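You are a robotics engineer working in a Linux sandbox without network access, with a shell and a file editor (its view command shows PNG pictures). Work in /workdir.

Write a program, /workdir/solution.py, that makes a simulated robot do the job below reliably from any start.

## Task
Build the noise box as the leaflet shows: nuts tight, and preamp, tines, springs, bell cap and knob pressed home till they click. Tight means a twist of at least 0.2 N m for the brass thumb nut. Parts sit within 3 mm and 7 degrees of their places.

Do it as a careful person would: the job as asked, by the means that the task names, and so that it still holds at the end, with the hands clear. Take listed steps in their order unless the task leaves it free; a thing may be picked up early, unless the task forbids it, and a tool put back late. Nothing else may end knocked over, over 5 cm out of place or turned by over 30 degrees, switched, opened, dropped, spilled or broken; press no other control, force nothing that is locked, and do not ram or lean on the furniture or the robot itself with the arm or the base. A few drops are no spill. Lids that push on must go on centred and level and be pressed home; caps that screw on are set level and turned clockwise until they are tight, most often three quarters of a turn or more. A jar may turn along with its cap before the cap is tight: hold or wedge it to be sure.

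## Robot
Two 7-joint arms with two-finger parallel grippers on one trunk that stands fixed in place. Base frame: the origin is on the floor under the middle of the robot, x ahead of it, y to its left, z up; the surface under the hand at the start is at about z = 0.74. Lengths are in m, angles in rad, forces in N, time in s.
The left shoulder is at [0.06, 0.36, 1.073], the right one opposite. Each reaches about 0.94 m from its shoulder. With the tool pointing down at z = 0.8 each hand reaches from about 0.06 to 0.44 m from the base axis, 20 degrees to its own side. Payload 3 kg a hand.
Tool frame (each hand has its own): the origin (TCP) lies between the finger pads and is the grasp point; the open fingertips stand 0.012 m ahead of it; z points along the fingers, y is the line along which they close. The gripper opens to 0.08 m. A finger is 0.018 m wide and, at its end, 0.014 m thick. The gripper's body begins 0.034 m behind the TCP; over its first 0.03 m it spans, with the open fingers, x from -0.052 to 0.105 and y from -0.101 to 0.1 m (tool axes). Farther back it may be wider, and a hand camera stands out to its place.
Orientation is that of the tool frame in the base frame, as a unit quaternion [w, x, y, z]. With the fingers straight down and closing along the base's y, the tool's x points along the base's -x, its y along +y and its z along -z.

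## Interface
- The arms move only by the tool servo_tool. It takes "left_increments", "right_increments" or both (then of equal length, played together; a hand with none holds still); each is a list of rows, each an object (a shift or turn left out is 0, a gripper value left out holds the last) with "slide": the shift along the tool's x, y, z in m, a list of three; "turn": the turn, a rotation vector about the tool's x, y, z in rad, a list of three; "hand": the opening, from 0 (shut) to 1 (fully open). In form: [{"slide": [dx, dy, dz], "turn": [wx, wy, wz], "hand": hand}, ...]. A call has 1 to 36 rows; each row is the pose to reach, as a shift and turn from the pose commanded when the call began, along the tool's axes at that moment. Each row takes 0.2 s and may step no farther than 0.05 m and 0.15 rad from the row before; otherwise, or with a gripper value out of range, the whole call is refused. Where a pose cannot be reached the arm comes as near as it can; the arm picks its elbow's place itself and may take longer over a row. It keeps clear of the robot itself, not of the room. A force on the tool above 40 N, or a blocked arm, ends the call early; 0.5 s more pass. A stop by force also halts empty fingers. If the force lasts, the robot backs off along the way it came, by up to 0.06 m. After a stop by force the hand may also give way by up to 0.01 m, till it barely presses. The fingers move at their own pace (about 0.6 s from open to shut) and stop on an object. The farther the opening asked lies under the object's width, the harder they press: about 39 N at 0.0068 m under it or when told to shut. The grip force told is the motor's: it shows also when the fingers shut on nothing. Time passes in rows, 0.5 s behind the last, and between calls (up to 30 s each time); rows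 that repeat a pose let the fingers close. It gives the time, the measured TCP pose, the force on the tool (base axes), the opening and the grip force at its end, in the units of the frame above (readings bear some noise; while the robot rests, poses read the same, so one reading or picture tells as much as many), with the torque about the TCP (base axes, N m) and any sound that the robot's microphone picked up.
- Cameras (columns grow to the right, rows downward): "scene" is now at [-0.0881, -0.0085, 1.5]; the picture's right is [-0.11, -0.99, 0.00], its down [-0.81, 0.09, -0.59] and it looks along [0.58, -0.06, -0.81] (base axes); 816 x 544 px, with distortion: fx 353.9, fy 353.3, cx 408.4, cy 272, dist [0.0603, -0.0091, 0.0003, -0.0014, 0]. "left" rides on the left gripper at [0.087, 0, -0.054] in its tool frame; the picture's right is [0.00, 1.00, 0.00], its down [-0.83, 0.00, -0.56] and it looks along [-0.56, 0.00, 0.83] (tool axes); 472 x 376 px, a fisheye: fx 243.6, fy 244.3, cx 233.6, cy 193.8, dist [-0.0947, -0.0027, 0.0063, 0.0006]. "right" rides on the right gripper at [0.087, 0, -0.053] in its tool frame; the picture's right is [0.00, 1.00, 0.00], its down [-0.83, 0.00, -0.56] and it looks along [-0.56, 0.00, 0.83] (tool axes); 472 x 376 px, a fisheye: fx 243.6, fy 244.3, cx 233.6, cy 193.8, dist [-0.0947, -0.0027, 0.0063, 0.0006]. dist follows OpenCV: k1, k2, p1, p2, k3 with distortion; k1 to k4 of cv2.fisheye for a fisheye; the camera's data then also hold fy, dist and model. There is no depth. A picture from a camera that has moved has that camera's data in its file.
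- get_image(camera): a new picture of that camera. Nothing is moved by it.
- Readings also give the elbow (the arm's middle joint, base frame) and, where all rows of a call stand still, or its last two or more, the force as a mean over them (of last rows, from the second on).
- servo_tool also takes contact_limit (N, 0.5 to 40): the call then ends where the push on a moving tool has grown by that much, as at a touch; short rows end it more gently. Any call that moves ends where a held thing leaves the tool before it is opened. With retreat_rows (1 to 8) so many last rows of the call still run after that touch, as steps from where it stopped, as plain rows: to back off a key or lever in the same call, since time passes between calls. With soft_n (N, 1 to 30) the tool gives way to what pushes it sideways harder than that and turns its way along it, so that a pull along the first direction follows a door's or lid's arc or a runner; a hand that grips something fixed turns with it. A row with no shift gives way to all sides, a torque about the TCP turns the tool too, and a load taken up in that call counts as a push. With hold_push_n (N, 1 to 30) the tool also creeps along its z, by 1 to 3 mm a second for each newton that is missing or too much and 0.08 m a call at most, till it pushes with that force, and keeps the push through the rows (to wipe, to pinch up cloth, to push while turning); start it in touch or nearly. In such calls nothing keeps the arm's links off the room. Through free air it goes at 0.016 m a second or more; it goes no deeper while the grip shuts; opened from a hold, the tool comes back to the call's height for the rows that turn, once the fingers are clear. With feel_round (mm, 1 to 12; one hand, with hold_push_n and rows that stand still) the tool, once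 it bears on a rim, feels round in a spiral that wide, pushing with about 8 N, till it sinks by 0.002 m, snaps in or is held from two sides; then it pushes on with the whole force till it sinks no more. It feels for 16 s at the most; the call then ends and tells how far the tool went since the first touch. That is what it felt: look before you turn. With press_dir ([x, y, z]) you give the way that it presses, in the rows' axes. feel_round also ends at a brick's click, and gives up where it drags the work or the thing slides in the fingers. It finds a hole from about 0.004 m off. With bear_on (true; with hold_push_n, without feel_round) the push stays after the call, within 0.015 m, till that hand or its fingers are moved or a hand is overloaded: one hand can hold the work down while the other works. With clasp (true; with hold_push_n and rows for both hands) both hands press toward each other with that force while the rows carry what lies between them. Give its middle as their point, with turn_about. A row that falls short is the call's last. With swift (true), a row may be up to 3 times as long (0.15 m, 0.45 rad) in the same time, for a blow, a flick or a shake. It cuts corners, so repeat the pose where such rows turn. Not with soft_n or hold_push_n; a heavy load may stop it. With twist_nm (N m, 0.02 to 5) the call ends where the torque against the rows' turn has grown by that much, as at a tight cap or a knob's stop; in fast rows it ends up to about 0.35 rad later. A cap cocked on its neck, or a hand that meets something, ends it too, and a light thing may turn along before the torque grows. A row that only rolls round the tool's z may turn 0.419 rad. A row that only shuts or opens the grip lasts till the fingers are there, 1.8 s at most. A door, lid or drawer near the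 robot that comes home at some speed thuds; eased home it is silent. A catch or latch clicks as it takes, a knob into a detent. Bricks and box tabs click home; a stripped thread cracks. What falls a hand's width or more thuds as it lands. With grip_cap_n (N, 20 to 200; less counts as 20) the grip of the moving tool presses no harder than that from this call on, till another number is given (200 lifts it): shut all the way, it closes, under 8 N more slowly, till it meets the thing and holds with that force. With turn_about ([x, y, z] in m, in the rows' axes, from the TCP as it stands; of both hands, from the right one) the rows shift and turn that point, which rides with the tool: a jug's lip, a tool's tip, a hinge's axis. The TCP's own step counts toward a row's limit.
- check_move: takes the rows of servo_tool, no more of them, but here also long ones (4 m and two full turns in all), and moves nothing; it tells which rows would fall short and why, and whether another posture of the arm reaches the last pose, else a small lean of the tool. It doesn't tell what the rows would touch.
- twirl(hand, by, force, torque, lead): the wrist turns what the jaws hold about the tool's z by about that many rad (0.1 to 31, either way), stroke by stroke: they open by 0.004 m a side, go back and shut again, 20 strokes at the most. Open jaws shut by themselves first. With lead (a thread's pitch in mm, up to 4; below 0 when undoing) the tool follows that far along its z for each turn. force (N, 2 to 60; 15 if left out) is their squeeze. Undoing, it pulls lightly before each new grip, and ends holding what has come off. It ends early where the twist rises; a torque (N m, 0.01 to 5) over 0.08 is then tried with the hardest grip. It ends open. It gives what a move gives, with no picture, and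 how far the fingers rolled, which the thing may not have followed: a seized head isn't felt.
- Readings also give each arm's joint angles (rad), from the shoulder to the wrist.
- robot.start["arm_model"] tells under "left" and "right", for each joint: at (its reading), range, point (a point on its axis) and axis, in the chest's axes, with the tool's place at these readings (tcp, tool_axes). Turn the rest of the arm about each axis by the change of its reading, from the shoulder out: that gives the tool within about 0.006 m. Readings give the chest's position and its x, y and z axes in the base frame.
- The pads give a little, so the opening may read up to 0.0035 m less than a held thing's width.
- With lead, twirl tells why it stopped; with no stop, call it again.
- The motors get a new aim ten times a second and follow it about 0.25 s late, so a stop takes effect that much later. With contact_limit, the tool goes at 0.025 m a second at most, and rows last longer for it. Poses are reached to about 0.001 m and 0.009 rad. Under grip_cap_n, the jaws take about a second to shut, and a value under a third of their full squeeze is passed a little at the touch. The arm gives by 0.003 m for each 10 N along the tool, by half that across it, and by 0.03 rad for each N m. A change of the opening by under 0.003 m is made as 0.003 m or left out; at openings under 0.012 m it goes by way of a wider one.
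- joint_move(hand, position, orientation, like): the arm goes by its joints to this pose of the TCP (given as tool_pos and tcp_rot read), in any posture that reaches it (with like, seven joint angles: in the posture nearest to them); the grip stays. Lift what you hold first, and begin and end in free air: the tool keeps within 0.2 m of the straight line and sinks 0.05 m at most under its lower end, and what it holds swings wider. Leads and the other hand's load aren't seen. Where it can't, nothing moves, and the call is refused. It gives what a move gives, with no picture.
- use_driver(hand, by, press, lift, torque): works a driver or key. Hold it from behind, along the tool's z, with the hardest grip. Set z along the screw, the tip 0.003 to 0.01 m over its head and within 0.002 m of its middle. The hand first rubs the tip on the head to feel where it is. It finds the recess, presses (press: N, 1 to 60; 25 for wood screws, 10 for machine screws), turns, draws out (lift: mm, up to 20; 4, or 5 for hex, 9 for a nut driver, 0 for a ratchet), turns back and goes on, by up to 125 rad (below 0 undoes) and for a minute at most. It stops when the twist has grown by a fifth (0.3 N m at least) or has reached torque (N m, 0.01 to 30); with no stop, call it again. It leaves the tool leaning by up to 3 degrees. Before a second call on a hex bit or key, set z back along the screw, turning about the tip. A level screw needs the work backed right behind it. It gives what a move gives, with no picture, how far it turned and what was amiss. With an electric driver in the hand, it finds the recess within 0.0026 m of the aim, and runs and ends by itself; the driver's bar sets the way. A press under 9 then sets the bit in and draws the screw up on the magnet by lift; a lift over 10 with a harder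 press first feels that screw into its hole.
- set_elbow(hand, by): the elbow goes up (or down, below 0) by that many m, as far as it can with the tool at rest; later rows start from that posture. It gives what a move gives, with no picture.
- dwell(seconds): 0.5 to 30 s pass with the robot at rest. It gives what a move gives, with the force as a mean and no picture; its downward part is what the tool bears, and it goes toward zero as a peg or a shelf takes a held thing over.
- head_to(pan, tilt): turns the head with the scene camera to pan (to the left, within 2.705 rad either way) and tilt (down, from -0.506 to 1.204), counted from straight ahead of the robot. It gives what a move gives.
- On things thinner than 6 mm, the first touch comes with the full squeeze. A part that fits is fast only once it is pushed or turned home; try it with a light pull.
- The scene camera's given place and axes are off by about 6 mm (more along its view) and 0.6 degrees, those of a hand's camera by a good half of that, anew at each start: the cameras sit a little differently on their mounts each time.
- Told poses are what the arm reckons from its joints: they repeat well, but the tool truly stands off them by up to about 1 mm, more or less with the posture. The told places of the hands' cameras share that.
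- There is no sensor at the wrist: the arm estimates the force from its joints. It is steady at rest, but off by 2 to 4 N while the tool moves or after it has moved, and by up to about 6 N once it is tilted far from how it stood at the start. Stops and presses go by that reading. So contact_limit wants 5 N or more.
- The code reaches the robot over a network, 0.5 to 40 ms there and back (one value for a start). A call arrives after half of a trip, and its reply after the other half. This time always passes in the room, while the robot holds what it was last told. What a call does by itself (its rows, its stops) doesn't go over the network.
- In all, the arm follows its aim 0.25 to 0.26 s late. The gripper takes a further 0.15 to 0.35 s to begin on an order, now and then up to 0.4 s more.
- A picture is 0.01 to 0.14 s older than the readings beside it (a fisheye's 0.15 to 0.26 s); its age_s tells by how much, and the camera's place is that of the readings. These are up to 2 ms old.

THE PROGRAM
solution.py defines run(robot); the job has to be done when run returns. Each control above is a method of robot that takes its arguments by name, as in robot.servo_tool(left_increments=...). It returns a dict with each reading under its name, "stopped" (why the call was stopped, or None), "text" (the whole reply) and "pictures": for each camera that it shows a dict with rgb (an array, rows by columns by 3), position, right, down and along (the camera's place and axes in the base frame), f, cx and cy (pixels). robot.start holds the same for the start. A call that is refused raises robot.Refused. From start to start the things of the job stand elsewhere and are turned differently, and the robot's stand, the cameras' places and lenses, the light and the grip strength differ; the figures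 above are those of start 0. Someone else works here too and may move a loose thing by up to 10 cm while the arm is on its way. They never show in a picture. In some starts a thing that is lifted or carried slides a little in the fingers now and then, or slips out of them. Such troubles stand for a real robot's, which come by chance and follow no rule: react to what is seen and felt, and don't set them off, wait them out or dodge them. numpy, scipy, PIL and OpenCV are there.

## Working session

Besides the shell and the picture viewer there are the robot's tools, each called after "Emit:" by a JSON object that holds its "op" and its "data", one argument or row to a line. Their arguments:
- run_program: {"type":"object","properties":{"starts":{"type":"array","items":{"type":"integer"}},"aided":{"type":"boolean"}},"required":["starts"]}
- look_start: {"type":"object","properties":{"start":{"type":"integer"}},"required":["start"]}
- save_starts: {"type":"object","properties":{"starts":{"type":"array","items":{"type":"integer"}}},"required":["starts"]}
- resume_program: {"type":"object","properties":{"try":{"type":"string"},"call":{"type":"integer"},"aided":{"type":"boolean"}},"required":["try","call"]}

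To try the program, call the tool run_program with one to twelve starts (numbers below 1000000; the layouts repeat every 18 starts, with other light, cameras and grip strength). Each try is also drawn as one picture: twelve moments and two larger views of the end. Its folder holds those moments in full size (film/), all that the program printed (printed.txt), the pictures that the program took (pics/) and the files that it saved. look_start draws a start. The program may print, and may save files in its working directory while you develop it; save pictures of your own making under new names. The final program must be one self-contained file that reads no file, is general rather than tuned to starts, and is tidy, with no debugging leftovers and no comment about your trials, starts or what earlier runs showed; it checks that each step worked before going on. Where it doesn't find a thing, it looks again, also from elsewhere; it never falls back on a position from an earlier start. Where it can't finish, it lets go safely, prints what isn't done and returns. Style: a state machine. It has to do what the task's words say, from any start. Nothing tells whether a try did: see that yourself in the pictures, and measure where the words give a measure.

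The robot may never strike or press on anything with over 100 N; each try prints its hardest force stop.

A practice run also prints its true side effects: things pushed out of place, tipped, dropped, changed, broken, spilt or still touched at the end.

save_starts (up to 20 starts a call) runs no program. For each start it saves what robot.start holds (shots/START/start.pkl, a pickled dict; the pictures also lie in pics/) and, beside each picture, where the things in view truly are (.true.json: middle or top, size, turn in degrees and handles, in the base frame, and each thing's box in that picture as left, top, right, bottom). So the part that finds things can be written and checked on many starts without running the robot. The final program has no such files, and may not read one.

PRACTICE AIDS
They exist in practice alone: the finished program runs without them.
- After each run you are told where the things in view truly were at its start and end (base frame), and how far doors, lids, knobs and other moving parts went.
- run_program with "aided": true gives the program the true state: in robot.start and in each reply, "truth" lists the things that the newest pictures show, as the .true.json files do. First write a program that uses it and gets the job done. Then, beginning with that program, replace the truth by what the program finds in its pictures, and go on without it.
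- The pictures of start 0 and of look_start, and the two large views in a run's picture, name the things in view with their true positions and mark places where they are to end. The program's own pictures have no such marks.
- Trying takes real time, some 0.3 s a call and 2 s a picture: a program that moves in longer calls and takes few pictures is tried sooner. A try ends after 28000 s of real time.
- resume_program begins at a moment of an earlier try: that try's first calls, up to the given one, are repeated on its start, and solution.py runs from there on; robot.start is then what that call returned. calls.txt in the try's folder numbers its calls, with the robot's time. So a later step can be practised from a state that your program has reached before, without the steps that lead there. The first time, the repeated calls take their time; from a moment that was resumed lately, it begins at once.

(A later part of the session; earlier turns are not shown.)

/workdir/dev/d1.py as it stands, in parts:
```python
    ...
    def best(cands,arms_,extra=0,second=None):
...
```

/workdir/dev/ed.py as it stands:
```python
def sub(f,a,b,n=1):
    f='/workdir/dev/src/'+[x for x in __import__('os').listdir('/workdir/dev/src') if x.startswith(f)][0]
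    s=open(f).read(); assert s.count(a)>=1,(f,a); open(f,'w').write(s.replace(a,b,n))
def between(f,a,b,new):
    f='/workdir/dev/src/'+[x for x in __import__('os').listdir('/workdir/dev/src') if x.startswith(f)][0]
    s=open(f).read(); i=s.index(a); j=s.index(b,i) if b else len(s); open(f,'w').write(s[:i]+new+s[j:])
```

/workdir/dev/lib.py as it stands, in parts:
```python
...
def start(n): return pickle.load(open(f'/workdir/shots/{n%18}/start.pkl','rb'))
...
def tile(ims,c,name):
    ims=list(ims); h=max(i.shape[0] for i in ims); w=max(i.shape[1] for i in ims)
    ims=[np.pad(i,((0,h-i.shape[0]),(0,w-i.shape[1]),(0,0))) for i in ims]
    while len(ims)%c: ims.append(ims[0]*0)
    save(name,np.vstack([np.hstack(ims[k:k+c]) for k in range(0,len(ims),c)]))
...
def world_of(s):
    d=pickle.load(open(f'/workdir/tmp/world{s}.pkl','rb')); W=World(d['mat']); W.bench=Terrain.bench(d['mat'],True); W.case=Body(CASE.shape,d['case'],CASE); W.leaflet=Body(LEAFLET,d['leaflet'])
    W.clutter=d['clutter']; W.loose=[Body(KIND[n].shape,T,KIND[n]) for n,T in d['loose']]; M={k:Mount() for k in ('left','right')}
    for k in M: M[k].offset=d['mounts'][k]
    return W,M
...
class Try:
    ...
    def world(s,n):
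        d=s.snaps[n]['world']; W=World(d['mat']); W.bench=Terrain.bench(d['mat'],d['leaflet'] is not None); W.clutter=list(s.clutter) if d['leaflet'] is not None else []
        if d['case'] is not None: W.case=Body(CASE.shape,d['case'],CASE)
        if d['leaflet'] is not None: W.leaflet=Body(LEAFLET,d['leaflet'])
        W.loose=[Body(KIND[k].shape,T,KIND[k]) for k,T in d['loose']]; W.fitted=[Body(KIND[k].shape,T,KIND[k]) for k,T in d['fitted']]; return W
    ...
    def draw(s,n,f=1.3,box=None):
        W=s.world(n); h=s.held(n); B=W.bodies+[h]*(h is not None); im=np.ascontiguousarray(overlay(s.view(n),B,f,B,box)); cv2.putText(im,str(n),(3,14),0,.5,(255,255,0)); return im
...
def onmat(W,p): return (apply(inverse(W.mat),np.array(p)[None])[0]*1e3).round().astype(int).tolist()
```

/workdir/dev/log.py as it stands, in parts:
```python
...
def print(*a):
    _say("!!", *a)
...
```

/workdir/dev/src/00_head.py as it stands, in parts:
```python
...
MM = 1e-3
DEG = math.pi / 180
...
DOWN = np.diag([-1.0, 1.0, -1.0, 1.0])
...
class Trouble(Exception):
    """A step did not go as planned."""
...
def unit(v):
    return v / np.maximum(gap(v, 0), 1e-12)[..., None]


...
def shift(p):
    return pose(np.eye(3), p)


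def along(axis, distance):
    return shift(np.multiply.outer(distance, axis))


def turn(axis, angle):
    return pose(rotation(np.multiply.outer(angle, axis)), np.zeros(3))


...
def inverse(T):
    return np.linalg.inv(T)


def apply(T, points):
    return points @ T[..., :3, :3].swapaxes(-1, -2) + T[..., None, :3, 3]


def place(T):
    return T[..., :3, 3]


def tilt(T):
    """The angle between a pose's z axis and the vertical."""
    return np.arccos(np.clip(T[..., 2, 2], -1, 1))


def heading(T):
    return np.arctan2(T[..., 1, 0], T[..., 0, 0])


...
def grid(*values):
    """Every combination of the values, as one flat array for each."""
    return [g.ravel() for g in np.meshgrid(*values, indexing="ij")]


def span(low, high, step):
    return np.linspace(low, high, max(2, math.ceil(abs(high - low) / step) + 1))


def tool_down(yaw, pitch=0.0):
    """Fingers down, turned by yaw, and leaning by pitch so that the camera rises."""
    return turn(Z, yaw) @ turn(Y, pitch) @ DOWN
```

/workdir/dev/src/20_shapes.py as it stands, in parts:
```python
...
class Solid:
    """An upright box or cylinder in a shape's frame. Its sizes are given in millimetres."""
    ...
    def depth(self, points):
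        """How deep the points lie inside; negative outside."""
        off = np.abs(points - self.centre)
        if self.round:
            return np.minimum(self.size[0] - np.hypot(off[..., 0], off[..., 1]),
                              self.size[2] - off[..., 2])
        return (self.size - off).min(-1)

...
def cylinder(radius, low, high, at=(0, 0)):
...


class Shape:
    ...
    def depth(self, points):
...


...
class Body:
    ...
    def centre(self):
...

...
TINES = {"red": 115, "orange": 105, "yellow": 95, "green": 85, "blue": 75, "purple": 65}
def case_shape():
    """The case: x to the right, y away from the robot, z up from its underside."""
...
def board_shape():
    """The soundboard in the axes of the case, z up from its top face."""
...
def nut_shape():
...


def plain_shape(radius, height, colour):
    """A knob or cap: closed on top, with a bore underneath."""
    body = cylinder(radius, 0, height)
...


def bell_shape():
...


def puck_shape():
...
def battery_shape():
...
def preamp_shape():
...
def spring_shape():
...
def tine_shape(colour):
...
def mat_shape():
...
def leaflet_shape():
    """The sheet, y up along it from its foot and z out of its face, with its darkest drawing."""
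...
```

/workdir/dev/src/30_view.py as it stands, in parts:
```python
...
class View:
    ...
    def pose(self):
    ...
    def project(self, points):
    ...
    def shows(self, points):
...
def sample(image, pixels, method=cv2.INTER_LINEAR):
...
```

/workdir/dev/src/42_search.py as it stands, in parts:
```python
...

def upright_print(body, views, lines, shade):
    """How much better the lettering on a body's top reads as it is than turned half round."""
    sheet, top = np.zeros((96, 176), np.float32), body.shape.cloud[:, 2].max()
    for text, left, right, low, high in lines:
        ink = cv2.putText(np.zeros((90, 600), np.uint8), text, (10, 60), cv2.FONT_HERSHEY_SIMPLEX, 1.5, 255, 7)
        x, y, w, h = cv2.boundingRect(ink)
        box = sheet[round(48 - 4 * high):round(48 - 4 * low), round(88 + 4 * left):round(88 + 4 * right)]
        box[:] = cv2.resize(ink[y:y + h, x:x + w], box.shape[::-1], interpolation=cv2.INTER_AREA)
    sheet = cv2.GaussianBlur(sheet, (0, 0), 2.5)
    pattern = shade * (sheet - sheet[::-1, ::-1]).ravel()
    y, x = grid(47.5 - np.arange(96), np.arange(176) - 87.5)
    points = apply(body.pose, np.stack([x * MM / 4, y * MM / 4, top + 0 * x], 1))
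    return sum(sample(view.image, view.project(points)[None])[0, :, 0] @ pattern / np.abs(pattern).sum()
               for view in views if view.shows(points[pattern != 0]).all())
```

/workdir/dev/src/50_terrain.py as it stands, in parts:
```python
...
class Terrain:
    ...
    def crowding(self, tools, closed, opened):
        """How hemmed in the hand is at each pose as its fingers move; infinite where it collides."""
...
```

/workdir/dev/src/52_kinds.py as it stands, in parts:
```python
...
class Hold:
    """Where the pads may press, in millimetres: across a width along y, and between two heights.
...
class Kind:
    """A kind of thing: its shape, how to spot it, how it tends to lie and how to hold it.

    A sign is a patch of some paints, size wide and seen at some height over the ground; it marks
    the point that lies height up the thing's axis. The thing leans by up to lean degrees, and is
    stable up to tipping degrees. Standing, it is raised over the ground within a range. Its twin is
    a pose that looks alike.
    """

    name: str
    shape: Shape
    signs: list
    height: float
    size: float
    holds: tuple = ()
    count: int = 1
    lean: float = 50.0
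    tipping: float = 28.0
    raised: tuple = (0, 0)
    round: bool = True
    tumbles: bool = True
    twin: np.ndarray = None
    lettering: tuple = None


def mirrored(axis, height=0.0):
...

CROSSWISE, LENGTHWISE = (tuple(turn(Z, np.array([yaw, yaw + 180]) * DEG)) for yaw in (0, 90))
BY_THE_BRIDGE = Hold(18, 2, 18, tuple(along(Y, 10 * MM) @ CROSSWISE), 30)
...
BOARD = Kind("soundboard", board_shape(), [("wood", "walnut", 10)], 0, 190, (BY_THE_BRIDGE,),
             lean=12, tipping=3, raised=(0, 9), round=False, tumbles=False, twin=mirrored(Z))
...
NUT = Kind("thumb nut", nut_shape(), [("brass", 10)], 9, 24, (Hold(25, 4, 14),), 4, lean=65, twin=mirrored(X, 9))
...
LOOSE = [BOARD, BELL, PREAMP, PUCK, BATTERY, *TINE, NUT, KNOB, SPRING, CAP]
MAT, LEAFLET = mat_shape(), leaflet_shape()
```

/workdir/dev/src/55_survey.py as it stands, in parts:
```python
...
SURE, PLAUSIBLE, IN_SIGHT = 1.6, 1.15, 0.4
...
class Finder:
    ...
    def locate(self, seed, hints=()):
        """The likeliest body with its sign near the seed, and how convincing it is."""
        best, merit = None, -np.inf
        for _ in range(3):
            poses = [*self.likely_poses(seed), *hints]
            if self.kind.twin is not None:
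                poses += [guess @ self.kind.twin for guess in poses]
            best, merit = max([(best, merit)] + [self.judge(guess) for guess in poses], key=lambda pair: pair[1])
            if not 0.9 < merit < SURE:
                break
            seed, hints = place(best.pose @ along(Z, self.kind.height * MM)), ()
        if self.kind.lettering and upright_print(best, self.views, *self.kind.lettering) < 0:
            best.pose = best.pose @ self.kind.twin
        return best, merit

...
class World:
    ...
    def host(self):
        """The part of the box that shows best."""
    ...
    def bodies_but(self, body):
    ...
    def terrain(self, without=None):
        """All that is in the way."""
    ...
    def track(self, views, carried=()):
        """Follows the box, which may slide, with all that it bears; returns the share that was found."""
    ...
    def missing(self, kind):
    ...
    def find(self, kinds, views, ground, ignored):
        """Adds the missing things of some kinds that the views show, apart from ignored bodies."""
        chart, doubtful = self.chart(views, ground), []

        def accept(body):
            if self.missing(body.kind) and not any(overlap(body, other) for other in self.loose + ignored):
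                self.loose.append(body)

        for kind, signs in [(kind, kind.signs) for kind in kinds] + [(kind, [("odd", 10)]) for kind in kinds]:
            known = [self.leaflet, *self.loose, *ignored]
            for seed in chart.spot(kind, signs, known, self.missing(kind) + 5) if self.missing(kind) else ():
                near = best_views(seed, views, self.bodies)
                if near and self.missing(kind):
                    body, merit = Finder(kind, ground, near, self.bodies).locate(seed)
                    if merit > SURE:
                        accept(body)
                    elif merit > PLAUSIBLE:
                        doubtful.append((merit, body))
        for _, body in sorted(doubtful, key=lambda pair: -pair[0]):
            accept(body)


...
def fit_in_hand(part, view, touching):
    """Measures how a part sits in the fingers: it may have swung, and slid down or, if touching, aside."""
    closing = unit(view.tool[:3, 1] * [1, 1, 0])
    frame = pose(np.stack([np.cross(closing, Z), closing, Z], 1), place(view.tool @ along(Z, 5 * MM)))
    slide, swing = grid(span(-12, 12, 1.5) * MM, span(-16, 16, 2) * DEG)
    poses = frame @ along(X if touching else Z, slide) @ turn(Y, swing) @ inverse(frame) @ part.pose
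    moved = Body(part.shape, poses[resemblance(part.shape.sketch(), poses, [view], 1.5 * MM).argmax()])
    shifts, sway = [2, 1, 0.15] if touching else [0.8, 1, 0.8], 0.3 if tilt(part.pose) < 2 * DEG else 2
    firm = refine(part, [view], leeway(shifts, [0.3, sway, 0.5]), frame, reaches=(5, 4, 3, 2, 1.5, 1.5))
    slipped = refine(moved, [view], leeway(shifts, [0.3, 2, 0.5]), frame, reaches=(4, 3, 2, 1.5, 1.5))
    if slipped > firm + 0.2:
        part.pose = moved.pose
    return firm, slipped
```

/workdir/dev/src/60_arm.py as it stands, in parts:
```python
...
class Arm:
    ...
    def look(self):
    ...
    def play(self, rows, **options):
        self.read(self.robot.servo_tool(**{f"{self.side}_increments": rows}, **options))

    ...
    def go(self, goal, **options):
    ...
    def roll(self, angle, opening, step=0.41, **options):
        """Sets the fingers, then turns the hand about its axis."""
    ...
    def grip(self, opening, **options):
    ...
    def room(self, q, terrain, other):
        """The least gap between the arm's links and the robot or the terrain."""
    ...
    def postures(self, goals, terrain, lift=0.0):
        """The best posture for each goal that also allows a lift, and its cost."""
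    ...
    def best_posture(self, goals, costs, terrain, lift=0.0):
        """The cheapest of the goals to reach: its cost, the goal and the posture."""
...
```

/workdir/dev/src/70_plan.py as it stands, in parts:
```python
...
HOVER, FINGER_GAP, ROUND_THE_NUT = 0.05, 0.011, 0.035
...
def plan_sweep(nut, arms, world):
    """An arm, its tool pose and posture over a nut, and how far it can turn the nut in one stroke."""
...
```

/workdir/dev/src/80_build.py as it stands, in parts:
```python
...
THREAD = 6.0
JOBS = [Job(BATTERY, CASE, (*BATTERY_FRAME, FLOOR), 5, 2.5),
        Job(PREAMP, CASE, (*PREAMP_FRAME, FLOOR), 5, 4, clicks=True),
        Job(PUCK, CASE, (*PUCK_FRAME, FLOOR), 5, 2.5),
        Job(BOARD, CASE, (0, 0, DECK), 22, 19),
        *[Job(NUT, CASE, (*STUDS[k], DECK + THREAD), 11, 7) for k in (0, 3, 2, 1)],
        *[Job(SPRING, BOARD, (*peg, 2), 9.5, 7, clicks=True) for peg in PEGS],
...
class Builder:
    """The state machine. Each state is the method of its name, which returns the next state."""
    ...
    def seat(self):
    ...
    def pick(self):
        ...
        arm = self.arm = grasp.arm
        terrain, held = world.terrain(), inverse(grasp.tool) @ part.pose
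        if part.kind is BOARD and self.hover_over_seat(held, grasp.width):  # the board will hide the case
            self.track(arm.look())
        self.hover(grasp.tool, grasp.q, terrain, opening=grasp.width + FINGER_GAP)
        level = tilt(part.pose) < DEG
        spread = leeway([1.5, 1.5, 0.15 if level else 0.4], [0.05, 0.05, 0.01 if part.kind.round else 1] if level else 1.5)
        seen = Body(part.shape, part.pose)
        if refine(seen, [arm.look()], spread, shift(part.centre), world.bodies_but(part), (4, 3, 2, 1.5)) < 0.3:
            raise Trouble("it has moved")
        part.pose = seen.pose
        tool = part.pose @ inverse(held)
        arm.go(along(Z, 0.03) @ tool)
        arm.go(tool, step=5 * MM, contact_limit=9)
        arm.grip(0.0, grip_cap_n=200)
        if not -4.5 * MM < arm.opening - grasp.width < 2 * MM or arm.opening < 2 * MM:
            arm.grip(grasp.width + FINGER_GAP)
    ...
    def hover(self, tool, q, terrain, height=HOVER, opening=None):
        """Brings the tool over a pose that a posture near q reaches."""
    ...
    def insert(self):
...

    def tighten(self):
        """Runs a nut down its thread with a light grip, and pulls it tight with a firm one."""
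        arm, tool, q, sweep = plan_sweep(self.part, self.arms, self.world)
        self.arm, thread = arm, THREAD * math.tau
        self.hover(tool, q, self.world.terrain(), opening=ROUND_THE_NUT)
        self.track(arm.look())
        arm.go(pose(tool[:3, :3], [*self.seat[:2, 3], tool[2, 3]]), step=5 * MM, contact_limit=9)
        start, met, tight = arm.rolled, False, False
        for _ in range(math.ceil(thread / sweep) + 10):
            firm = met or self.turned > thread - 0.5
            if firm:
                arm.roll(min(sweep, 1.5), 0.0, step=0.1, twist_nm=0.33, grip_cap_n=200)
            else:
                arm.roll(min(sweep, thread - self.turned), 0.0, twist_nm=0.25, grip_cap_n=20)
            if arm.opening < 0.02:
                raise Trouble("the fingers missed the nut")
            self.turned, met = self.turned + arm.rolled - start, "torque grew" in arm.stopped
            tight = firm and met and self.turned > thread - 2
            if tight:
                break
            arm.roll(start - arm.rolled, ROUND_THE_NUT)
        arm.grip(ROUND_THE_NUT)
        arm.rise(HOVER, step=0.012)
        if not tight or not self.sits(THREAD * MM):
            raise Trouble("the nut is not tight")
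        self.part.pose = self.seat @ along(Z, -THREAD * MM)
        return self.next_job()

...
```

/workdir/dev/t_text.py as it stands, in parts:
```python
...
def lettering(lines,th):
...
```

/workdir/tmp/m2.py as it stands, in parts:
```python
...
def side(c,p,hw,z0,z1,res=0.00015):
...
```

View /workdir/tmp/a.png

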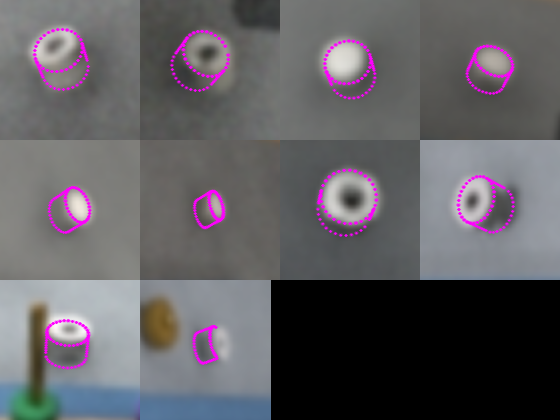

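```bash
cd /workdir; for d in runs/01[6-9]_*; do [ -f $d/log.txt ] && echo "$d carries $(grep -c '  CARRY' $d/log.txt) $(grep '!!' $d/log.txt | grep -v -E 'SKIP|Not done|is built' | sed -E 's/^ *[0-9]+ +[0-9]+ !! //; s/stopped in row [0-9]+//; s/thumb //' | cut -c1-50 | sort | uniq -c | awk '{$1=$1};1' | tr '\n' ';')" | cut -c6-420; done
```

```text
016_start199 carries 26 2 nut, tighten: the box is not where it was;3 nut, tighten: the fingers missed the nut;2 nut, tighten: the nut is not tight;3 nut, tighten: the right arm falls short;9 nut, tighten: the right arm finds no way;15 red tine, insert: it does not go in;1 spring, locate: it is not where it was;1 spring, tighten: the right arm falls short;
016_start200 carries 5 16 bell cap, locate: the right arm finds no way;5 bell, locate: the right arm finds no way;5 blue tine, locate: the right arm finds no way;5 green tine, locate: the right arm finds no way;5 knob, locate: the right arm finds no way;14 nut, locate: the right arm finds no way;1 nut, tighten: NaN is not a number from -6.98132 to;1 nut, tighten: the right arm falls short;3 nut, tighten: the rig
016_start203 carries 5 18 nut, locate: it found no way there; nothing moved;1 nut, pick: it found no way there; nothing moved;1 spring, locate: it found no way there; nothing mov;
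016_start207 carries 6 1 battery, pick: (left hand): the held thing left t;1 battery, recover: it slipped out of the fingers;1 nut, locate: the right arm finds no way;1 nut, tighten: NaN is not a number from -6.98132 to;4 nut, tighten: the right arm falls short;1 nut, tighten: the right arm finds no way;
016_start211 carries 6 1 battery, carry: (right hand): the held thing left;1 battery, recover: it slipped out of the fingers;
016_start212 carries 5 16 bell cap, locate: the right arm finds no way;5 bell, locate: the right arm finds no way;5 blue tine, locate: the right arm finds no way;5 green tine, locate: the right arm finds no way;5 knob, locate: the right arm finds no way;14 nut, locate: the right arm finds no way;1 nut, tighten: NaN is not a number from -6.98132 to;1 nut, tighten: the right arm falls short;3 nut, tighten: the rig
017_start217 carries 2 1 battery, search: it is nowhere in sight;1 preamp, search: it is nowhere in sight;4 soundboard, search: it is nowhere in sight;
017_start218 carries 3 1 battery, search: it is nowhere in sight;1 microphone puck, carry: stopped (left hand): the h;1 microphone puck, pick: it has moved;1 microphone puck, recover: it slipped out of the fi;1 microphone puck, verify: it does not sit in its pl;1 preamp, search: it is nowhere in sight;1 soundboard, pick: it has moved;4 soundboard, search: it is nowhere in sight;
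017_start219 carries 2 1 battery, search: it is nowhere in sight;1 microphone puck, pick: no way to take it;1 preamp, carry: stopped (left hand): the held thing;2 preamp, pick: no way to take it;1 preamp, recover: it slipped out of the fingers;1 preamp, search: it is nowhere in sight;4 soundboard, search: it is nowhere in sight;
017_start221 carries 2 1 battery, search: it is nowhere in sight;1 preamp, search: it is nowhere in sight;4 soundboard, search: it is nowhere in sight;
017_start223 carries 2 1 battery, search: it is nowhere in sight;1 preamp, search: it is nowhere in sight;4 soundboard, search: it is nowhere in sight;
017_start225 carries 2 1 battery, search: it is nowhere in sight;1 preamp, search: it is nowhere in sight;4 soundboard, search: it is nowhere in sight;
017_start229 carries 2 1 battery, search: it is nowhere in sight;1 preamp, search: it is nowhere in sight;4 soundboard, search: it is nowhere in sight;
017_start230 carries 2 1 battery, search: it is nowhere in sight;1 preamp, search: it is nowhere in sight;4 soundboard, search: it is nowhere in sight;
018_start235 carries 6 8 nut, tighten: the nut is not tight;
018_start236 carries 6 8 nut, tighten: the nut is not tight;
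018_start237 carries 6 8 nut, tighten: the nut is not tight;
018_start239 carries 6 2 nut, pick: it found no way there; nothing moved;7 nut, tighten: the nut is not tight;
018_start241 carries 7 3 nut, tighten: (right hand): the force on the tool;7 nut, tighten: the nut is not tight;1 nut, verify: it does not sit in its place;
018_start242 carries 5 1 battery, locate: it is not where it was;1 nut, pick: it has moved;9 nut, tighten: the nut is not tight;1 preamp, search: it is nowhere in sight;
018_start243 carries 7 2 nut, tighten: no room to turn the nut;1 nut, tighten: the box is not where it was;10 nut, tighten: the nut is not tight;
018_start244 carries 7 3 nut, tighten: no room to turn the nut;7 nut, tighten: the nut is not tight;1 nut, verify: it does not sit in its place;
019_start253 carries 13 1 bell cap, insert: it does not go in;
019_start254 carries 23 1 bell cap, pick: it has moved;13 bell cap, set_down: stopped (right hand): the arm;1 finishing: stopped (right hand): the arm was block;
019_start255 carries 12 
019_start257 carries 19 2 bell, carry: it found no way there; nothing moved;5 bell, carry: stopped (right hand): the arm was blo;2 nut, pick: it found no way there; nothing moved;
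019_start259 carries 12 
019_start263 carries 11 15 bell cap, pick: no way to take it;1 bell, locate: it is not where it was;1 bell, pick: it has moved;
019_start264 carries 13 1 nut, align: the box is not where it was;1 nut, carry: stopped (left hand): the held thing le;1 nut, pick: (left hand): the force on the tool cha;1 nut, pick: (right hand): the held thing left the;2 nut, recover: it slipped out of the fingers;
019_start265 carries 11 15 bell cap, locate: it is not where it was;
```

```bash
cd /workdir; f(){ grep -v -E "track|refine|in hand|sweep|nuts \[" runs/$1/log.txt | grep -B$3 -A$4 -m1 -E "$2" | cut -c1-150 | sed 's/servo_tool//; s/stopped in //'; echo; }; f 018_start241 "does not sit" 16 16; f 018_start243 "no room" 5 2;  f 018_start242 "nowhere" 8 3; grep -B3 -A3 -m1 "tighten: .*force on the tool" runs/018_start241/log.txt | cut -c1-170
```

```text
 838   1786   INSERT
 841   1790      .  left {'contact_limit': 7} z0.8227 F(0,-1,2) o24.2 row 6 (left hand): the force on the tool changed by as much
 841   1790     lower 0.0168  left 6.0 off(-0.2,-0.4) 
 842   1791      .  left {'hold_push_n': 14} z0.8215 F(-3,3,13) o24.2   
 843   1792     press 14  left 4.7 off(0.5,-0.2) 
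 846   1794   INSERT
 849   1798      .  left {'contact_limit': 7} z0.8216 F(2,-1,1) o23.9 row 6 (left hand): the force on the tool changed by as much
 849   1798     lower 0.0166  left 5.5 off(0.1,-0.6) 
 850   1800      .  left {'hold_push_n': 14} z0.8198 F(-3,5,14) o23.9   
 851   1800     press 14  left 3.7 off(0.2,-0.2) 
 854   1803   INSERT
 857   1807      .  left {'contact_limit': 7} z0.8205 F(2,0,1) o23.9 row 9 (left hand): the force on the tool changed by as much 
 857   1807     lower 0.0167  left 5.2 off(0.4,-0.8) 
 858   1808      .  left {'hold_push_n': 14} z0.8195 F(-3,4,13) o23.9   
 859   1809     press 14  left 2.3 off(0.6,-0.3) 
 861   1812   VERIFY
 876   1830 !! thumb nut, verify: it does not sit in its place
 876   1830   RECOVER
 877   1832 == 6 thumb nut
 877   1832   LOCATE
 883   1840     locate thumb nut(-248,-172,-2)t0 m2.00 err(0.6,-0.8,-0.2) t0/0 v [880, 883]
 883   1840   PICK
 883   1840     grasp right c7.5 w25 lean 0/0 at(-2,3,16) RELAY
 891   1850   SET_DOWN
 896   1860   LOCATE
 903   1869     locate thumb nut(-192,-110,6)t0 m2.06 err(0.6,-0.1,-0.7) t0/0 v [899, 903]
 903   1869   PICK
 903   1869     grasp left c7.2 w25 lean 0/0 at(0,0,18) RELAY
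 911   1881   SET_DOWN
 913   1886      .  left {'contact_limit': 7} z0.7654 F(1,0,1) o23.7 row 14 (left hand): the force on the tool changed by as muc 
 915   1888   LOCATE
 922   1897     locate thumb nut(-193,-109,7)t0 m2.04 err(0.2,-0.2,-0.7) t0/0 v [918, 922]
 922   1897   PICK

 709   1556 !! thumb nut, tighten: the box is not where it was
 709   1556   RECOVER
 710   1558   FIND_BOX
 716   1564   RECOVER
 716   1564   TIGHTEN
 716   1564 !! thumb nut, tighten: no room to turn the nut
 716   1564   RECOVER
 716   1564   TIGHTEN

  81     91   SEARCH
  91    134 == 0 battery
  91    134   LOCATE
  98    145     locate battery(30,-3,67)t95 m0.67 err(119.8,-420.2,59.5) t95/0 v [94, 98]
  98    145 !! battery, locate: it is not where it was
  98    145   RECOVER
  99    147 == 0 battery
  99    147   SEARCH
 140    207 !! SKIP battery it is nowhere in sight
 140    207 !! preamp, search: it is nowhere in sight
 140    207   RECOVER
 140    207 == 1 preamp

 799   1737     sweep right 1.0
 803   1740     track (0.36) d(3.6,0.7,-0.0) r(0.0,0.0,-2.8) 
 804   1743      . servo_tool right {'contact_limit': 9} z0.8211 F(-1,0,0) o35.4 stopped in row 11 (right hand): the force on the tool changed by as mu  
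 804   1743 !! thumb nut, tighten: stopped in row 11 (right hand): the force on the tool changed by as much as was asked; the commanded pose now lies on the row's line, a
 804   1743   RECOVER
 805   1745   TIGHTEN
 805   1745     sweep right 1.1
```

```bash
cd /workdir; grep -B6 -A2 -m1 "tighten: the box is not" runs/018_start243/log.txt | cut -c1-150; sed -n '/== 6 thumb/,/ 841 /p' runs/018_start241/log.txt | head -24 | cut -c1-150; head -30 runs/018_start242/log.txt | cut -c1-100 | grep -E "missing|seen (batt|pre|mic|sound)"; python - <<'EOF'
import sys; sys.path.insert(0,'dev')
from lib import *
t=Try('018_start241'); N=list(t.snaps); a=[n for n in N if 795<n<880][:6]; t2=Try('018_start243'); b=[n for n in t2.snaps if 700<n<717][-3:]
tile([t.draw(n,.9) for n in (a[0],*a[-2:])]+[t2.draw(n,.9) for n in b],3,'a.png')
EOF
```

```text
 700   1541      . servo_tool right {'twist_nm': 0.25} z0.8144 F(4,-3,1) o24.0 stopped in row 4 (right hand): the torque grew by the amount asked; th 
 704   1552 !! thumb nut, tighten: the nut is not tight
 704   1552   RECOVER
 705   1553   TIGHTEN
 705   1553     sweep right 1.1
 709   1556     track (0.15) d(-0.0,0.1,-0.0) r(0.0,-0.0,-0.0) 
 709   1556 !! thumb nut, tighten: the box is not where it was
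 709   1556   RECOVER
 710   1558   FIND_BOX
 817   1760 == 6 thumb nut
 817   1760   LOCATE
 825   1770     locate thumb nut(-55,-118,7)t0 m2.00 err(0.9,-0.3,-0.7) t0/0 v [821, 825]
 825   1770   PICK
 825   1770     grasp left c0.4 w25 lean 0/0 at(0,0,16) 
 829   1776     refine (0.86) d(0.7,0.6,0.0) r(-0.0,-0.0,0.0) 
 833   1781   CARRY
 836   1785   ALIGN
 838   1786     track (0.42) d(1.3,2.1,-0.0) r(0.0,0.0,-0.3) 
 838   1786     in hand (0.68,0.70) d(0.5,0.8,0.7) r(-0.0,0.0,0.0) err(1.6,-0.8,-0.3) t0/0
 838   1786   INSERT
 841   1790      . servo_tool left {'contact_limit': 7} z0.8227 F(0,-1,2) o24.2 stopped in row 6 (left hand): the force on the tool changed by as much
 877   1832 == 6 thumb nut
 877   1832   LOCATE
 883   1840     locate thumb nut(-248,-172,-2)t0 m2.00 err(0.6,-0.8,-0.2) t0/0 v [880, 883]
 883   1840   PICK
 883   1840     grasp right c7.5 w25 lean 0/0 at(-2,3,16) RELAY
 887   1845     refine (0.79) d(0.1,-0.2,0.0) r(0.0,-0.0,-0.0) 
 891   1850   SET_DOWN
 896   1860   LOCATE
 903   1869     locate thumb nut(-192,-110,6)t0 m2.06 err(0.6,-0.1,-0.7) t0/0 v [899, 903]
 903   1869   PICK
 903   1869     grasp left c7.2 w25 lean 0/0 at(0,0,18) RELAY
 907   1876     refine (0.73) d(0.1,-0.0,-0.0) r(0.0,0.0,-0.0) 
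  81     91     seen soundboard(-267,65,31)t0
  81     91     seen preamp(-245,-141,9)t0
  81     91     seen microphone puck(131,-175,8)t18
  81     91     missing ['battery']
```

View /workdir/tmp/a.png

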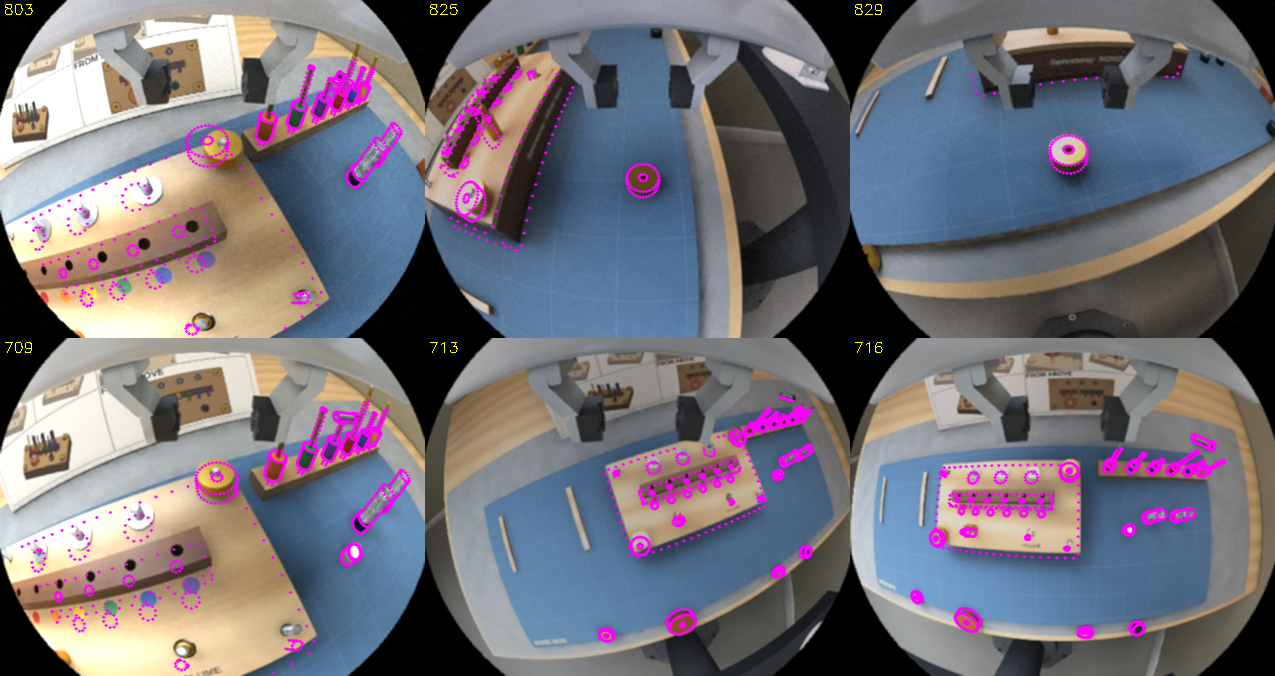

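```bash
cd /workdir; export OMP_NUM_THREADS=1 OPENBLAS_NUM_THREADS=1; cat > tmp/t.py <<'EOF'
import sys; sys.path.insert(0,'/workdir/dev')
from lib import *
class R:
    class Refused(Exception): pass
    def __init__(s,n): s.start=start(n)
for s in (235,236,239):
  for dx in (0,.008):
    W,M=world_of(s); B=Builder(R(s)); B.world=W; W.case.pose=W.case.pose@along(X,dx)
    W.loose=[b for b in W.loose if b.kind is not BOARD]; W.fitted.append(Body(BOARD.shape,W.case.pose@along(Z,.045),BOARD))
    nut=Body(NUT.shape,W.case.pose@shift(MM*np.array([103,53,51])),NUT); T=W.terrain()
    for h in (16,20):
        tools=shift([*nut.pose[:2,3],W.host.pose[2,3]+h*MM])@tool_down(np.arange(0,360,5)*DEG)
        print(s,dx,h,''.join('.#'[int(c==np.inf)] for c in T.crowding(tools,.025,ROUND_THE_NUT)))
    for a in B.arms:
        q,c=a.postures(tools,T,HOVER); print('       ',a.side[0],''.join('#' if x==np.inf else str(min(9,int(x*3))) for x in c))
    a,tool,q,sw=plan_sweep(nut,B.arms,W); print(a.side,sw,heading(tool@DOWN)/DEG,q,[onmat(W,b.centre) for b in W.loose if b.kind.name[:3] in('ora',)],onmat(W,nut.centre))
EOF
python tmp/t.py
```

```text
235 0 16 #########.......##########......#############.......................####
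235 0 20 #########.......##########......#############.......................####
        l ########################################################################
        r 000000000000000000000000000000000001111111223344322111111000000000000000
right 1.1000000000000014 -31.077004088111885 [ 0.104  0.619  0.003  1.905 -0.003  0.618  0.652] [[170, 112, 55]] [103, 99, 58]
235 0.008 16 ###########....................################....####....###.....#####
235 0.008 20 ###########....................################....................#####
        l ########################################################################
        r 000000000000000000000000000000000001111111223454322111110000000000000000
right 1.4000000000000012 140.0935297390299 [ 0.091  0.617  0.004  1.908 -0.004  0.616 -2.348] [[170, 112, 55]] [111, 100, 58]
236 0 16 #########.......##########......#############.......................####
236 0 20 #########.......##########......#############.......................####
        l 555555555666789########9877666665555555555555555555555555555555555555555
        r 000000000000000000000000000000000000111111122334533221111100000000000000
right 0.9000000000000004 -32.65512718396561 [ 0.283  0.552 -0.001  2.029  0.     0.56   0.852] [[171, 112, 55]] [103, 100, 58]
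236 0.008 16 ###########....................################....###.....####....#####
236 0.008 20 ###########....................################....................#####
        l ########################################################################
        r 000000000000000000000000000000000000111111122334533221111100000000000000
right 0.8000000000000007 -39.11514649536933 [ 0.269  0.539 -0.     2.039  0.     0.563  0.952] [[171, 112, 55]] [111, 100, 58]
239 0 16 #########.......##########......#############.......................####
239 0 20 #########.......##########......#############.......................####
        l 0001111111112234###44322111111111111111110000000000000000000000000000000
        r 000000000000000000000000000000000000011111112233453222211110000000000000
left 1.7000000000000015 -28.78888620362435 [ 0.871  0.887 -0.012  1.405  0.012  0.85   0.352] [[170, 112, 55]] [102, 99, 58]
239 0.008 16 ###########........####........################....####....####....#####
239 0.008 20 ###########........####........################....................#####
        l 0111111111122234###54322211111111111111111110000000000000000000000000000
        r 000000000000000000000000000000000000011111122334543222211110000000000000
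left 1.4000000000000012 -34.93119822606848 [ 0.877  0.9   -0.012  1.368  0.012  0.873  0.252] [[170, 112, 55]] [110, 99, 58]
```

```bash
cd /workdir; export OMP_NUM_THREADS=1 OPENBLAS_NUM_THREADS=1; cat > tmp/t.py <<'EOF'
import sys; sys.path.insert(0,'/workdir/dev')
from lib import *
class R:
    class Refused(Exception): pass
    def __init__(s,n): s.start=start(n)
s=236
W,M=world_of(s); B=Builder(R(s)); B.world=W
W.loose=[b for b in W.loose if b.kind is not BOARD]; W.fitted.append(Body(BOARD.shape,W.case.pose@along(Z,.045),BOARD))
nut=Body(NUT.shape,W.case.pose@shift(MM*np.array([103,53,51])),NUT); terrain=W.terrain()
arm=B.arms[1]; tools = shift([*nut.pose[:2, 3], W.host.pose[2, 3] + 16 * MM]) @ tool_down(np.arange(12) * 30 * DEG)
cost, tool, q = arm.best_posture(tools, np.zeros(12), terrain, HOVER); sense=arm.kinematics.roll_sense; print(sense,B.arms[0].kinematics.roll_sense)
wrist = np.arange(arm.kinematics.low[6] + 0.2, arm.kinematics.high[6] - 0.2, 0.1)[::sense]
turned = tool @ turn(Z, sense * (wrist - q[6])); postures = np.hstack([np.tile(q[:6], (len(wrist), 1)), wrist[:, None]])
for w,t,c,r in list(zip(wrist,turned,terrain.crowding(turned, 0.025, ROUND_THE_NUT),arm.room(postures, terrain, arm.other.parking)))[::2]: print('%.1f y%.0f c%.1f r%.0f'%(w,heading(t@DOWN)/DEG,c,r*1e3),end=' | ')
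EOF
python tmp/t.py
```

```text
1 -1
-3.4 y-146 cinf r95 | -3.2 y-158 cinf r95 | -3.0 y-169 cinf r95 | -2.8 y179 cinf r95 | -2.6 y168 cinf r95 | -2.4 y156 c0.9 r95 | -2.2 y145 c0.2 r95 | -2.0 y134 c0.2 r95 | -1.8 y122 cinf r95 | -1.6 y111 cinf r95 | -1.4 y99 cinf r95 | -1.2 y88 cinf r95 | -1.0 y76 cinf r95 | -0.8 y65 c0.2 r95 | -0.6 y53 c0.5 r95 | -0.4 y42 cinf r95 | -0.2 y30 cinf r95 | -0.0 y19 cinf r95 | 0.2 y7 cinf r95 | 0.4 y-4 cinf r95 | 0.6 y-15 cinf r95 | 0.8 y-27 c0.9 r95 | 1.0 y-38 c0.2 r95 | 1.2 y-50 c0.5 r95 | 1.4 y-61 c0.5 r95 | 1.6 y-73 c0.2 r95 | 1.8 y-84 c0.2 r95 | 
```

```bash
cd /workdir; export OMP_NUM_THREADS=1 OPENBLAS_NUM_THREADS=1; python - <<'EOF'
import sys; sys.path.insert(0,'dev')
from ed import *
between('42','def upright_print(',None,'''def upright_print(lines, shade, body, views):
    """How much better the lettering on a body's top reads as it is than turned half round."""
    sheet, top = np.zeros((96, 176), np.float32), body.shape.cloud[:, 2].max()
    for text, left, right, low, high in lines:
        ink = cv2.putText(np.zeros((90, 600), np.uint8), text, (10, 60), cv2.FONT_HERSHEY_SIMPLEX, 1.5, 255, 7)
        x, y, w, h = cv2.boundingRect(ink)
        box = sheet[round(48 - 4 * high):round(48 - 4 * low), round(88 + 4 * left):round(88 + 4 * right)]
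        box[:] = cv2.resize(ink[y:y + h, x:x + w], box.shape[::-1], interpolation=cv2.INTER_AREA)
    sheet = cv2.GaussianBlur(sheet, (0, 0), 2.5)
    pattern = shade * (sheet - sheet[::-1, ::-1]).ravel()
    y, x = grid(47.5 - np.arange(96), np.arange(176) - 87.5)
    points = apply(body.pose, np.stack([x * MM / 4, y * MM / 4, top + 0 * x], 1))
    return sum(sample(view.image, view.project(points)[None])[0, :, 0] @ pattern / np.abs(pattern).sum()
               for view in views if view.shows(points[pattern != 0]).all())


def faces(body, views, points):
    """The colours at points on a body's underside (-1) or top (1), in each view that faces them."""
    for view, side in itertools.product(views, (-1, 1)):
        seen = apply(body.pose, points + (1 + side) * body.shape.centre[2] * Z)
        if side * body.pose[:3, 2] @ unit(place(view.pose) - seen[0]) > 0.35 and view.shows(seen).all():
            yield side, sample(view.image, view.project(seen)[None])[0]


def bore_below(body, views):
    """Positive if the dark bore shows on the underside, or is missing from the top."""
    rim, total = cylinder(5.5, 0, 0).rim(3 * MM)[0], 0.0
    for side, colours in faces(body, views, np.vstack([rim, rim / 5])):
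        ring, middle = np.median(colours.sum(1).reshape(2, -1), 1) + 1
        total += side * (middle / ring - 0.8)
    return total

''')
sub('52','''Its twin is
    a pose that looks alike.''','''Its twin is
    a pose that looks alike; a tell is a test that comes out negative if another pose is the true one.''')
sub('52','    lettering: tuple = None','    tells: tuple = ()')
between('52','CROSSWISE, LENGTHWISE','LOOSE =','''def lettering(shade, *lines):
    return functools.partial(upright_print, lines, shade), mirrored(Z)


CROSSWISE, LENGTHWISE = (tuple(turn(Z, np.array([yaw, yaw + 180]) * DEG)) for yaw in (0, 90))
BY_THE_BRIDGE = Hold(18, 2, 18, tuple(along(Y, 10 * MM) @ CROSSWISE), 30)
END_TO_END = Hold(59, -8, 8, tuple(along(Z, 29.5 * MM) @ turn(X, 90 * DEG) @ CROSSWISE), 0)
CASE = Kind("case", case_shape(), [("walnut", 30)], 25, 150, lean=0, round=False, tumbles=False, twin=mirrored(Z))
BOARD = Kind("soundboard", board_shape(), [("wood", "walnut", 10)], 0, 190, (BY_THE_BRIDGE,),
             lean=12, tipping=3, raised=(0, 9), round=False, tumbles=False, twin=mirrored(Z))
BELL = Kind("bell", bell_shape(), [("copper", 10)], 12, 44, (Hold(47.8, 0, 16),), lean=35)
PREAMP = Kind("preamp", preamp_shape(), [("green", 10)], 12, 36,
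              (Hold(44, 0, 19, CROSSWISE), Hold(30, 0, 19, LENGTHWISE)), round=False, twin=mirrored(Z),
              tells=(lettering(1, ("PRE", -9, 8.8, 1.6, 8.4), ("AMP", -10, 10, -8.3, -1.6)),))
PUCK = Kind("microphone puck", puck_shape(), [("teal", 10)], 14, 44, (Hold(36, 0, 23),))
BATTERY = Kind("battery", battery_shape(), [("black", "yellow", 10)], 12, 44,
               (Hold(26, 0, 17, CROSSWISE), Hold(49, 0, 17, LENGTHWISE)), round=False, twin=mirrored(Z),
               tells=(lettering(-1, ("Ionbury", -18.5, 6, -3.3, 3.2), ("9 V", 8.5, 18.6, -1.8, 3.2)),))
TINE = [Kind(f"{colour} tine", tine_shape(colour), [(colour, 30)], 28, 16, (Hold(5, length - 24, length),),
             lean=0, tipping=-1, raised=(3, 3)) for colour, length in TINES.items()]
NUT = Kind("thumb nut", nut_shape(), [("brass", 10)], 9, 24, (Hold(25, 4, 14),), 4, lean=65, twin=mirrored(X, 9))
KNOB = Kind("knob", plain_shape(12, 17, "black"), [("black", 10)], 10, 24, (Hold(24, 0, 15),),
            tells=((bore_below, mirrored(X, 8.5)),))
SPRING = Kind("spring", spring_shape(), [("black", 10), ("steel", 30)], 7, 19, (Hold(17.4, 30, 59), END_TO_END), 3,
              lean=0, tipping=3)
CAP = Kind("bell cap", plain_shape(8, 14, "white"), [("white", 10)], 8, 16, (Hold(16, 0, 12),),
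           twin=mirrored(X, 7), tells=((bore_below, mirrored(X, 7)),))
''')
sub('55','''        if self.kind.lettering and upright_print(best, self.views, *self.kind.lettering) < 0:
            best.pose = best.pose @ self.kind.twin
''','''        for tell, change in self.kind.tells:
            if tell(best, self.views) < 0:
                best.pose = best.pose @ change
''')
sub('55','''self.missing(kind) + 5) if''','''self.missing(kind) + 7) if''')
sub('55','''.locate(seed)
                    if merit > SURE:''','''.locate(seed)
                    merit -= 0.45 * (MAT_PRINT.depth(apply(inverse(self.mat), body.centre[None]))[0] > 0)
                    if merit > SURE:''')
sub('52','MAT, LEAFLET = mat_shape(), leaflet_shape()','MAT, MAT_PRINT, LEAFLET = mat_shape(), Solid((45, 9), -9, 12, (-346, -149)), leaflet_shape()')
sub('55','slide, swing = grid(span(-12, 12, 1.5) * MM, span','slide, swing = grid(span(-1, 1, 0.125) * (4 if touching else 12) * MM, span')
sub('80','world.bodies_but(part), (4, 3, 2, 1.5)) < 0.3:','world.bodies_but(part), (4, 3, 2, 1.5)) < 0.22:')
between('80','    def tighten(self):','        arm.grip(ROUND_THE_NUT)\n','''    def tighten(self):
        """Turns a nut till the fingers slip on it, feels twice that it resists, and ends on a full twist."""
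        arm, tool, q, sweep = plan_sweep(self.part, self.arms, self.world)
        self.arm, thread = arm, THREAD * math.tau + 0.8
        self.hover(tool, q, self.world.terrain(), opening=ROUND_THE_NUT)
        self.track(arm.look())
        arm.go(pose(tool[:3, :3], [*self.seat[:2, 3], tool[2, 3]]), step=5 * MM, contact_limit=9)
        start, resisted, tight = arm.rolled, 0, False
        for _ in range(math.ceil(max(thread - self.turned, 0) / sweep) + 14):
            tight = resisted == 2
            feel = {"step": 0.1, "twist_nm": 0.25} if self.turned > thread and not tight else {}
            arm.roll(min(sweep, max(thread - self.turned, 0.9)), 0.0, grip_cap_n=34, **feel)
            if arm.opening < 0.02:
                raise Trouble("the fingers missed the nut")
            if tight:
                break
            self.turned += arm.rolled - start
            resisted = resisted + 1 if "torque grew" in arm.stopped else 0
            arm.roll(start - arm.rolled, ROUND_THE_NUT)
''')
EOF
cat > tmp/t.py <<'EOF'
import sys; sys.path.insert(0,'/workdir/dev')
from lib import *
for r in sorted(glob.glob('/workdir/runs/019*')):
    t=Try(r.split('/')[-1]); L=[n for n,x in t.snaps.items() if x['state']=='LOCATE' and x['job']>=18 and n in t.files]; seen=0
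    for a,b in zip(L[::2],L[1::2]):
        x=t.snaps[b]; kind=JOBS[x['job']].kind; nx=[n for n in t.snaps if n>b and t.snaps[n]['state']=='PICK']
        if not nx or seen>3: continue
        seen+=1; body=Body(kind.shape,t.snaps[nx[0]]['part'],kind); V=[t.view(a),t.view(b)]; rim=cylinder(5.5,0,0).rim(3*MM)[0]
        print(r[-3:],kind.name[-4:],'t%.0f'%(tilt(body.pose)/DEG),[(s,round(float(np.divide(*np.median(c.sum(1).reshape(2,-1),1)[::-1])),2)) for s,c in faces(body,V,np.vstack([rim,rim/5]))],end=' | ')
    print()
EOF
python tmp/t.py
```

```text
253 knob t90 [(1, 1.03)] | 253 knob t0 [(1, 1.03), (1, 0.99)] | 253  cap t0 [(1, 1.1), (1, 1.06)] | 253  cap t0 [(1, 1.05), (1, 1.08)] | 
254 knob t0 [(1, 0.99), (1, 0.99)] | 254  cap t0 [(1, 0.18), (1, 0.29)] | 254  cap t179 [(-1, 0.21), (-1, 0.12)] | 
255 knob t0 [(1, 0.94), (1, 1.01)] | 255  cap t0 [(1, 1.04), (1, 1.04)] | 
257 knob t0 [(1, 1.0), (1, 1.0)] | 257  cap t0 [(1, 1.02), (1, 1.11)] | 
259 knob t0 [(1, 0.98), (1, 0.98)] | 259  cap t0 [(1, 1.05), (1, 1.06)] | 
263 knob t0 [(1, 0.99), (1, 0.99)] | 
264 knob t0 [(1, 0.98), (1, 1.0)] | 264  cap t0 [(1, 1.03), (1, 1.1)] | 
265 knob t0 [(1, 1.11), (1, 1.04)] | 
```

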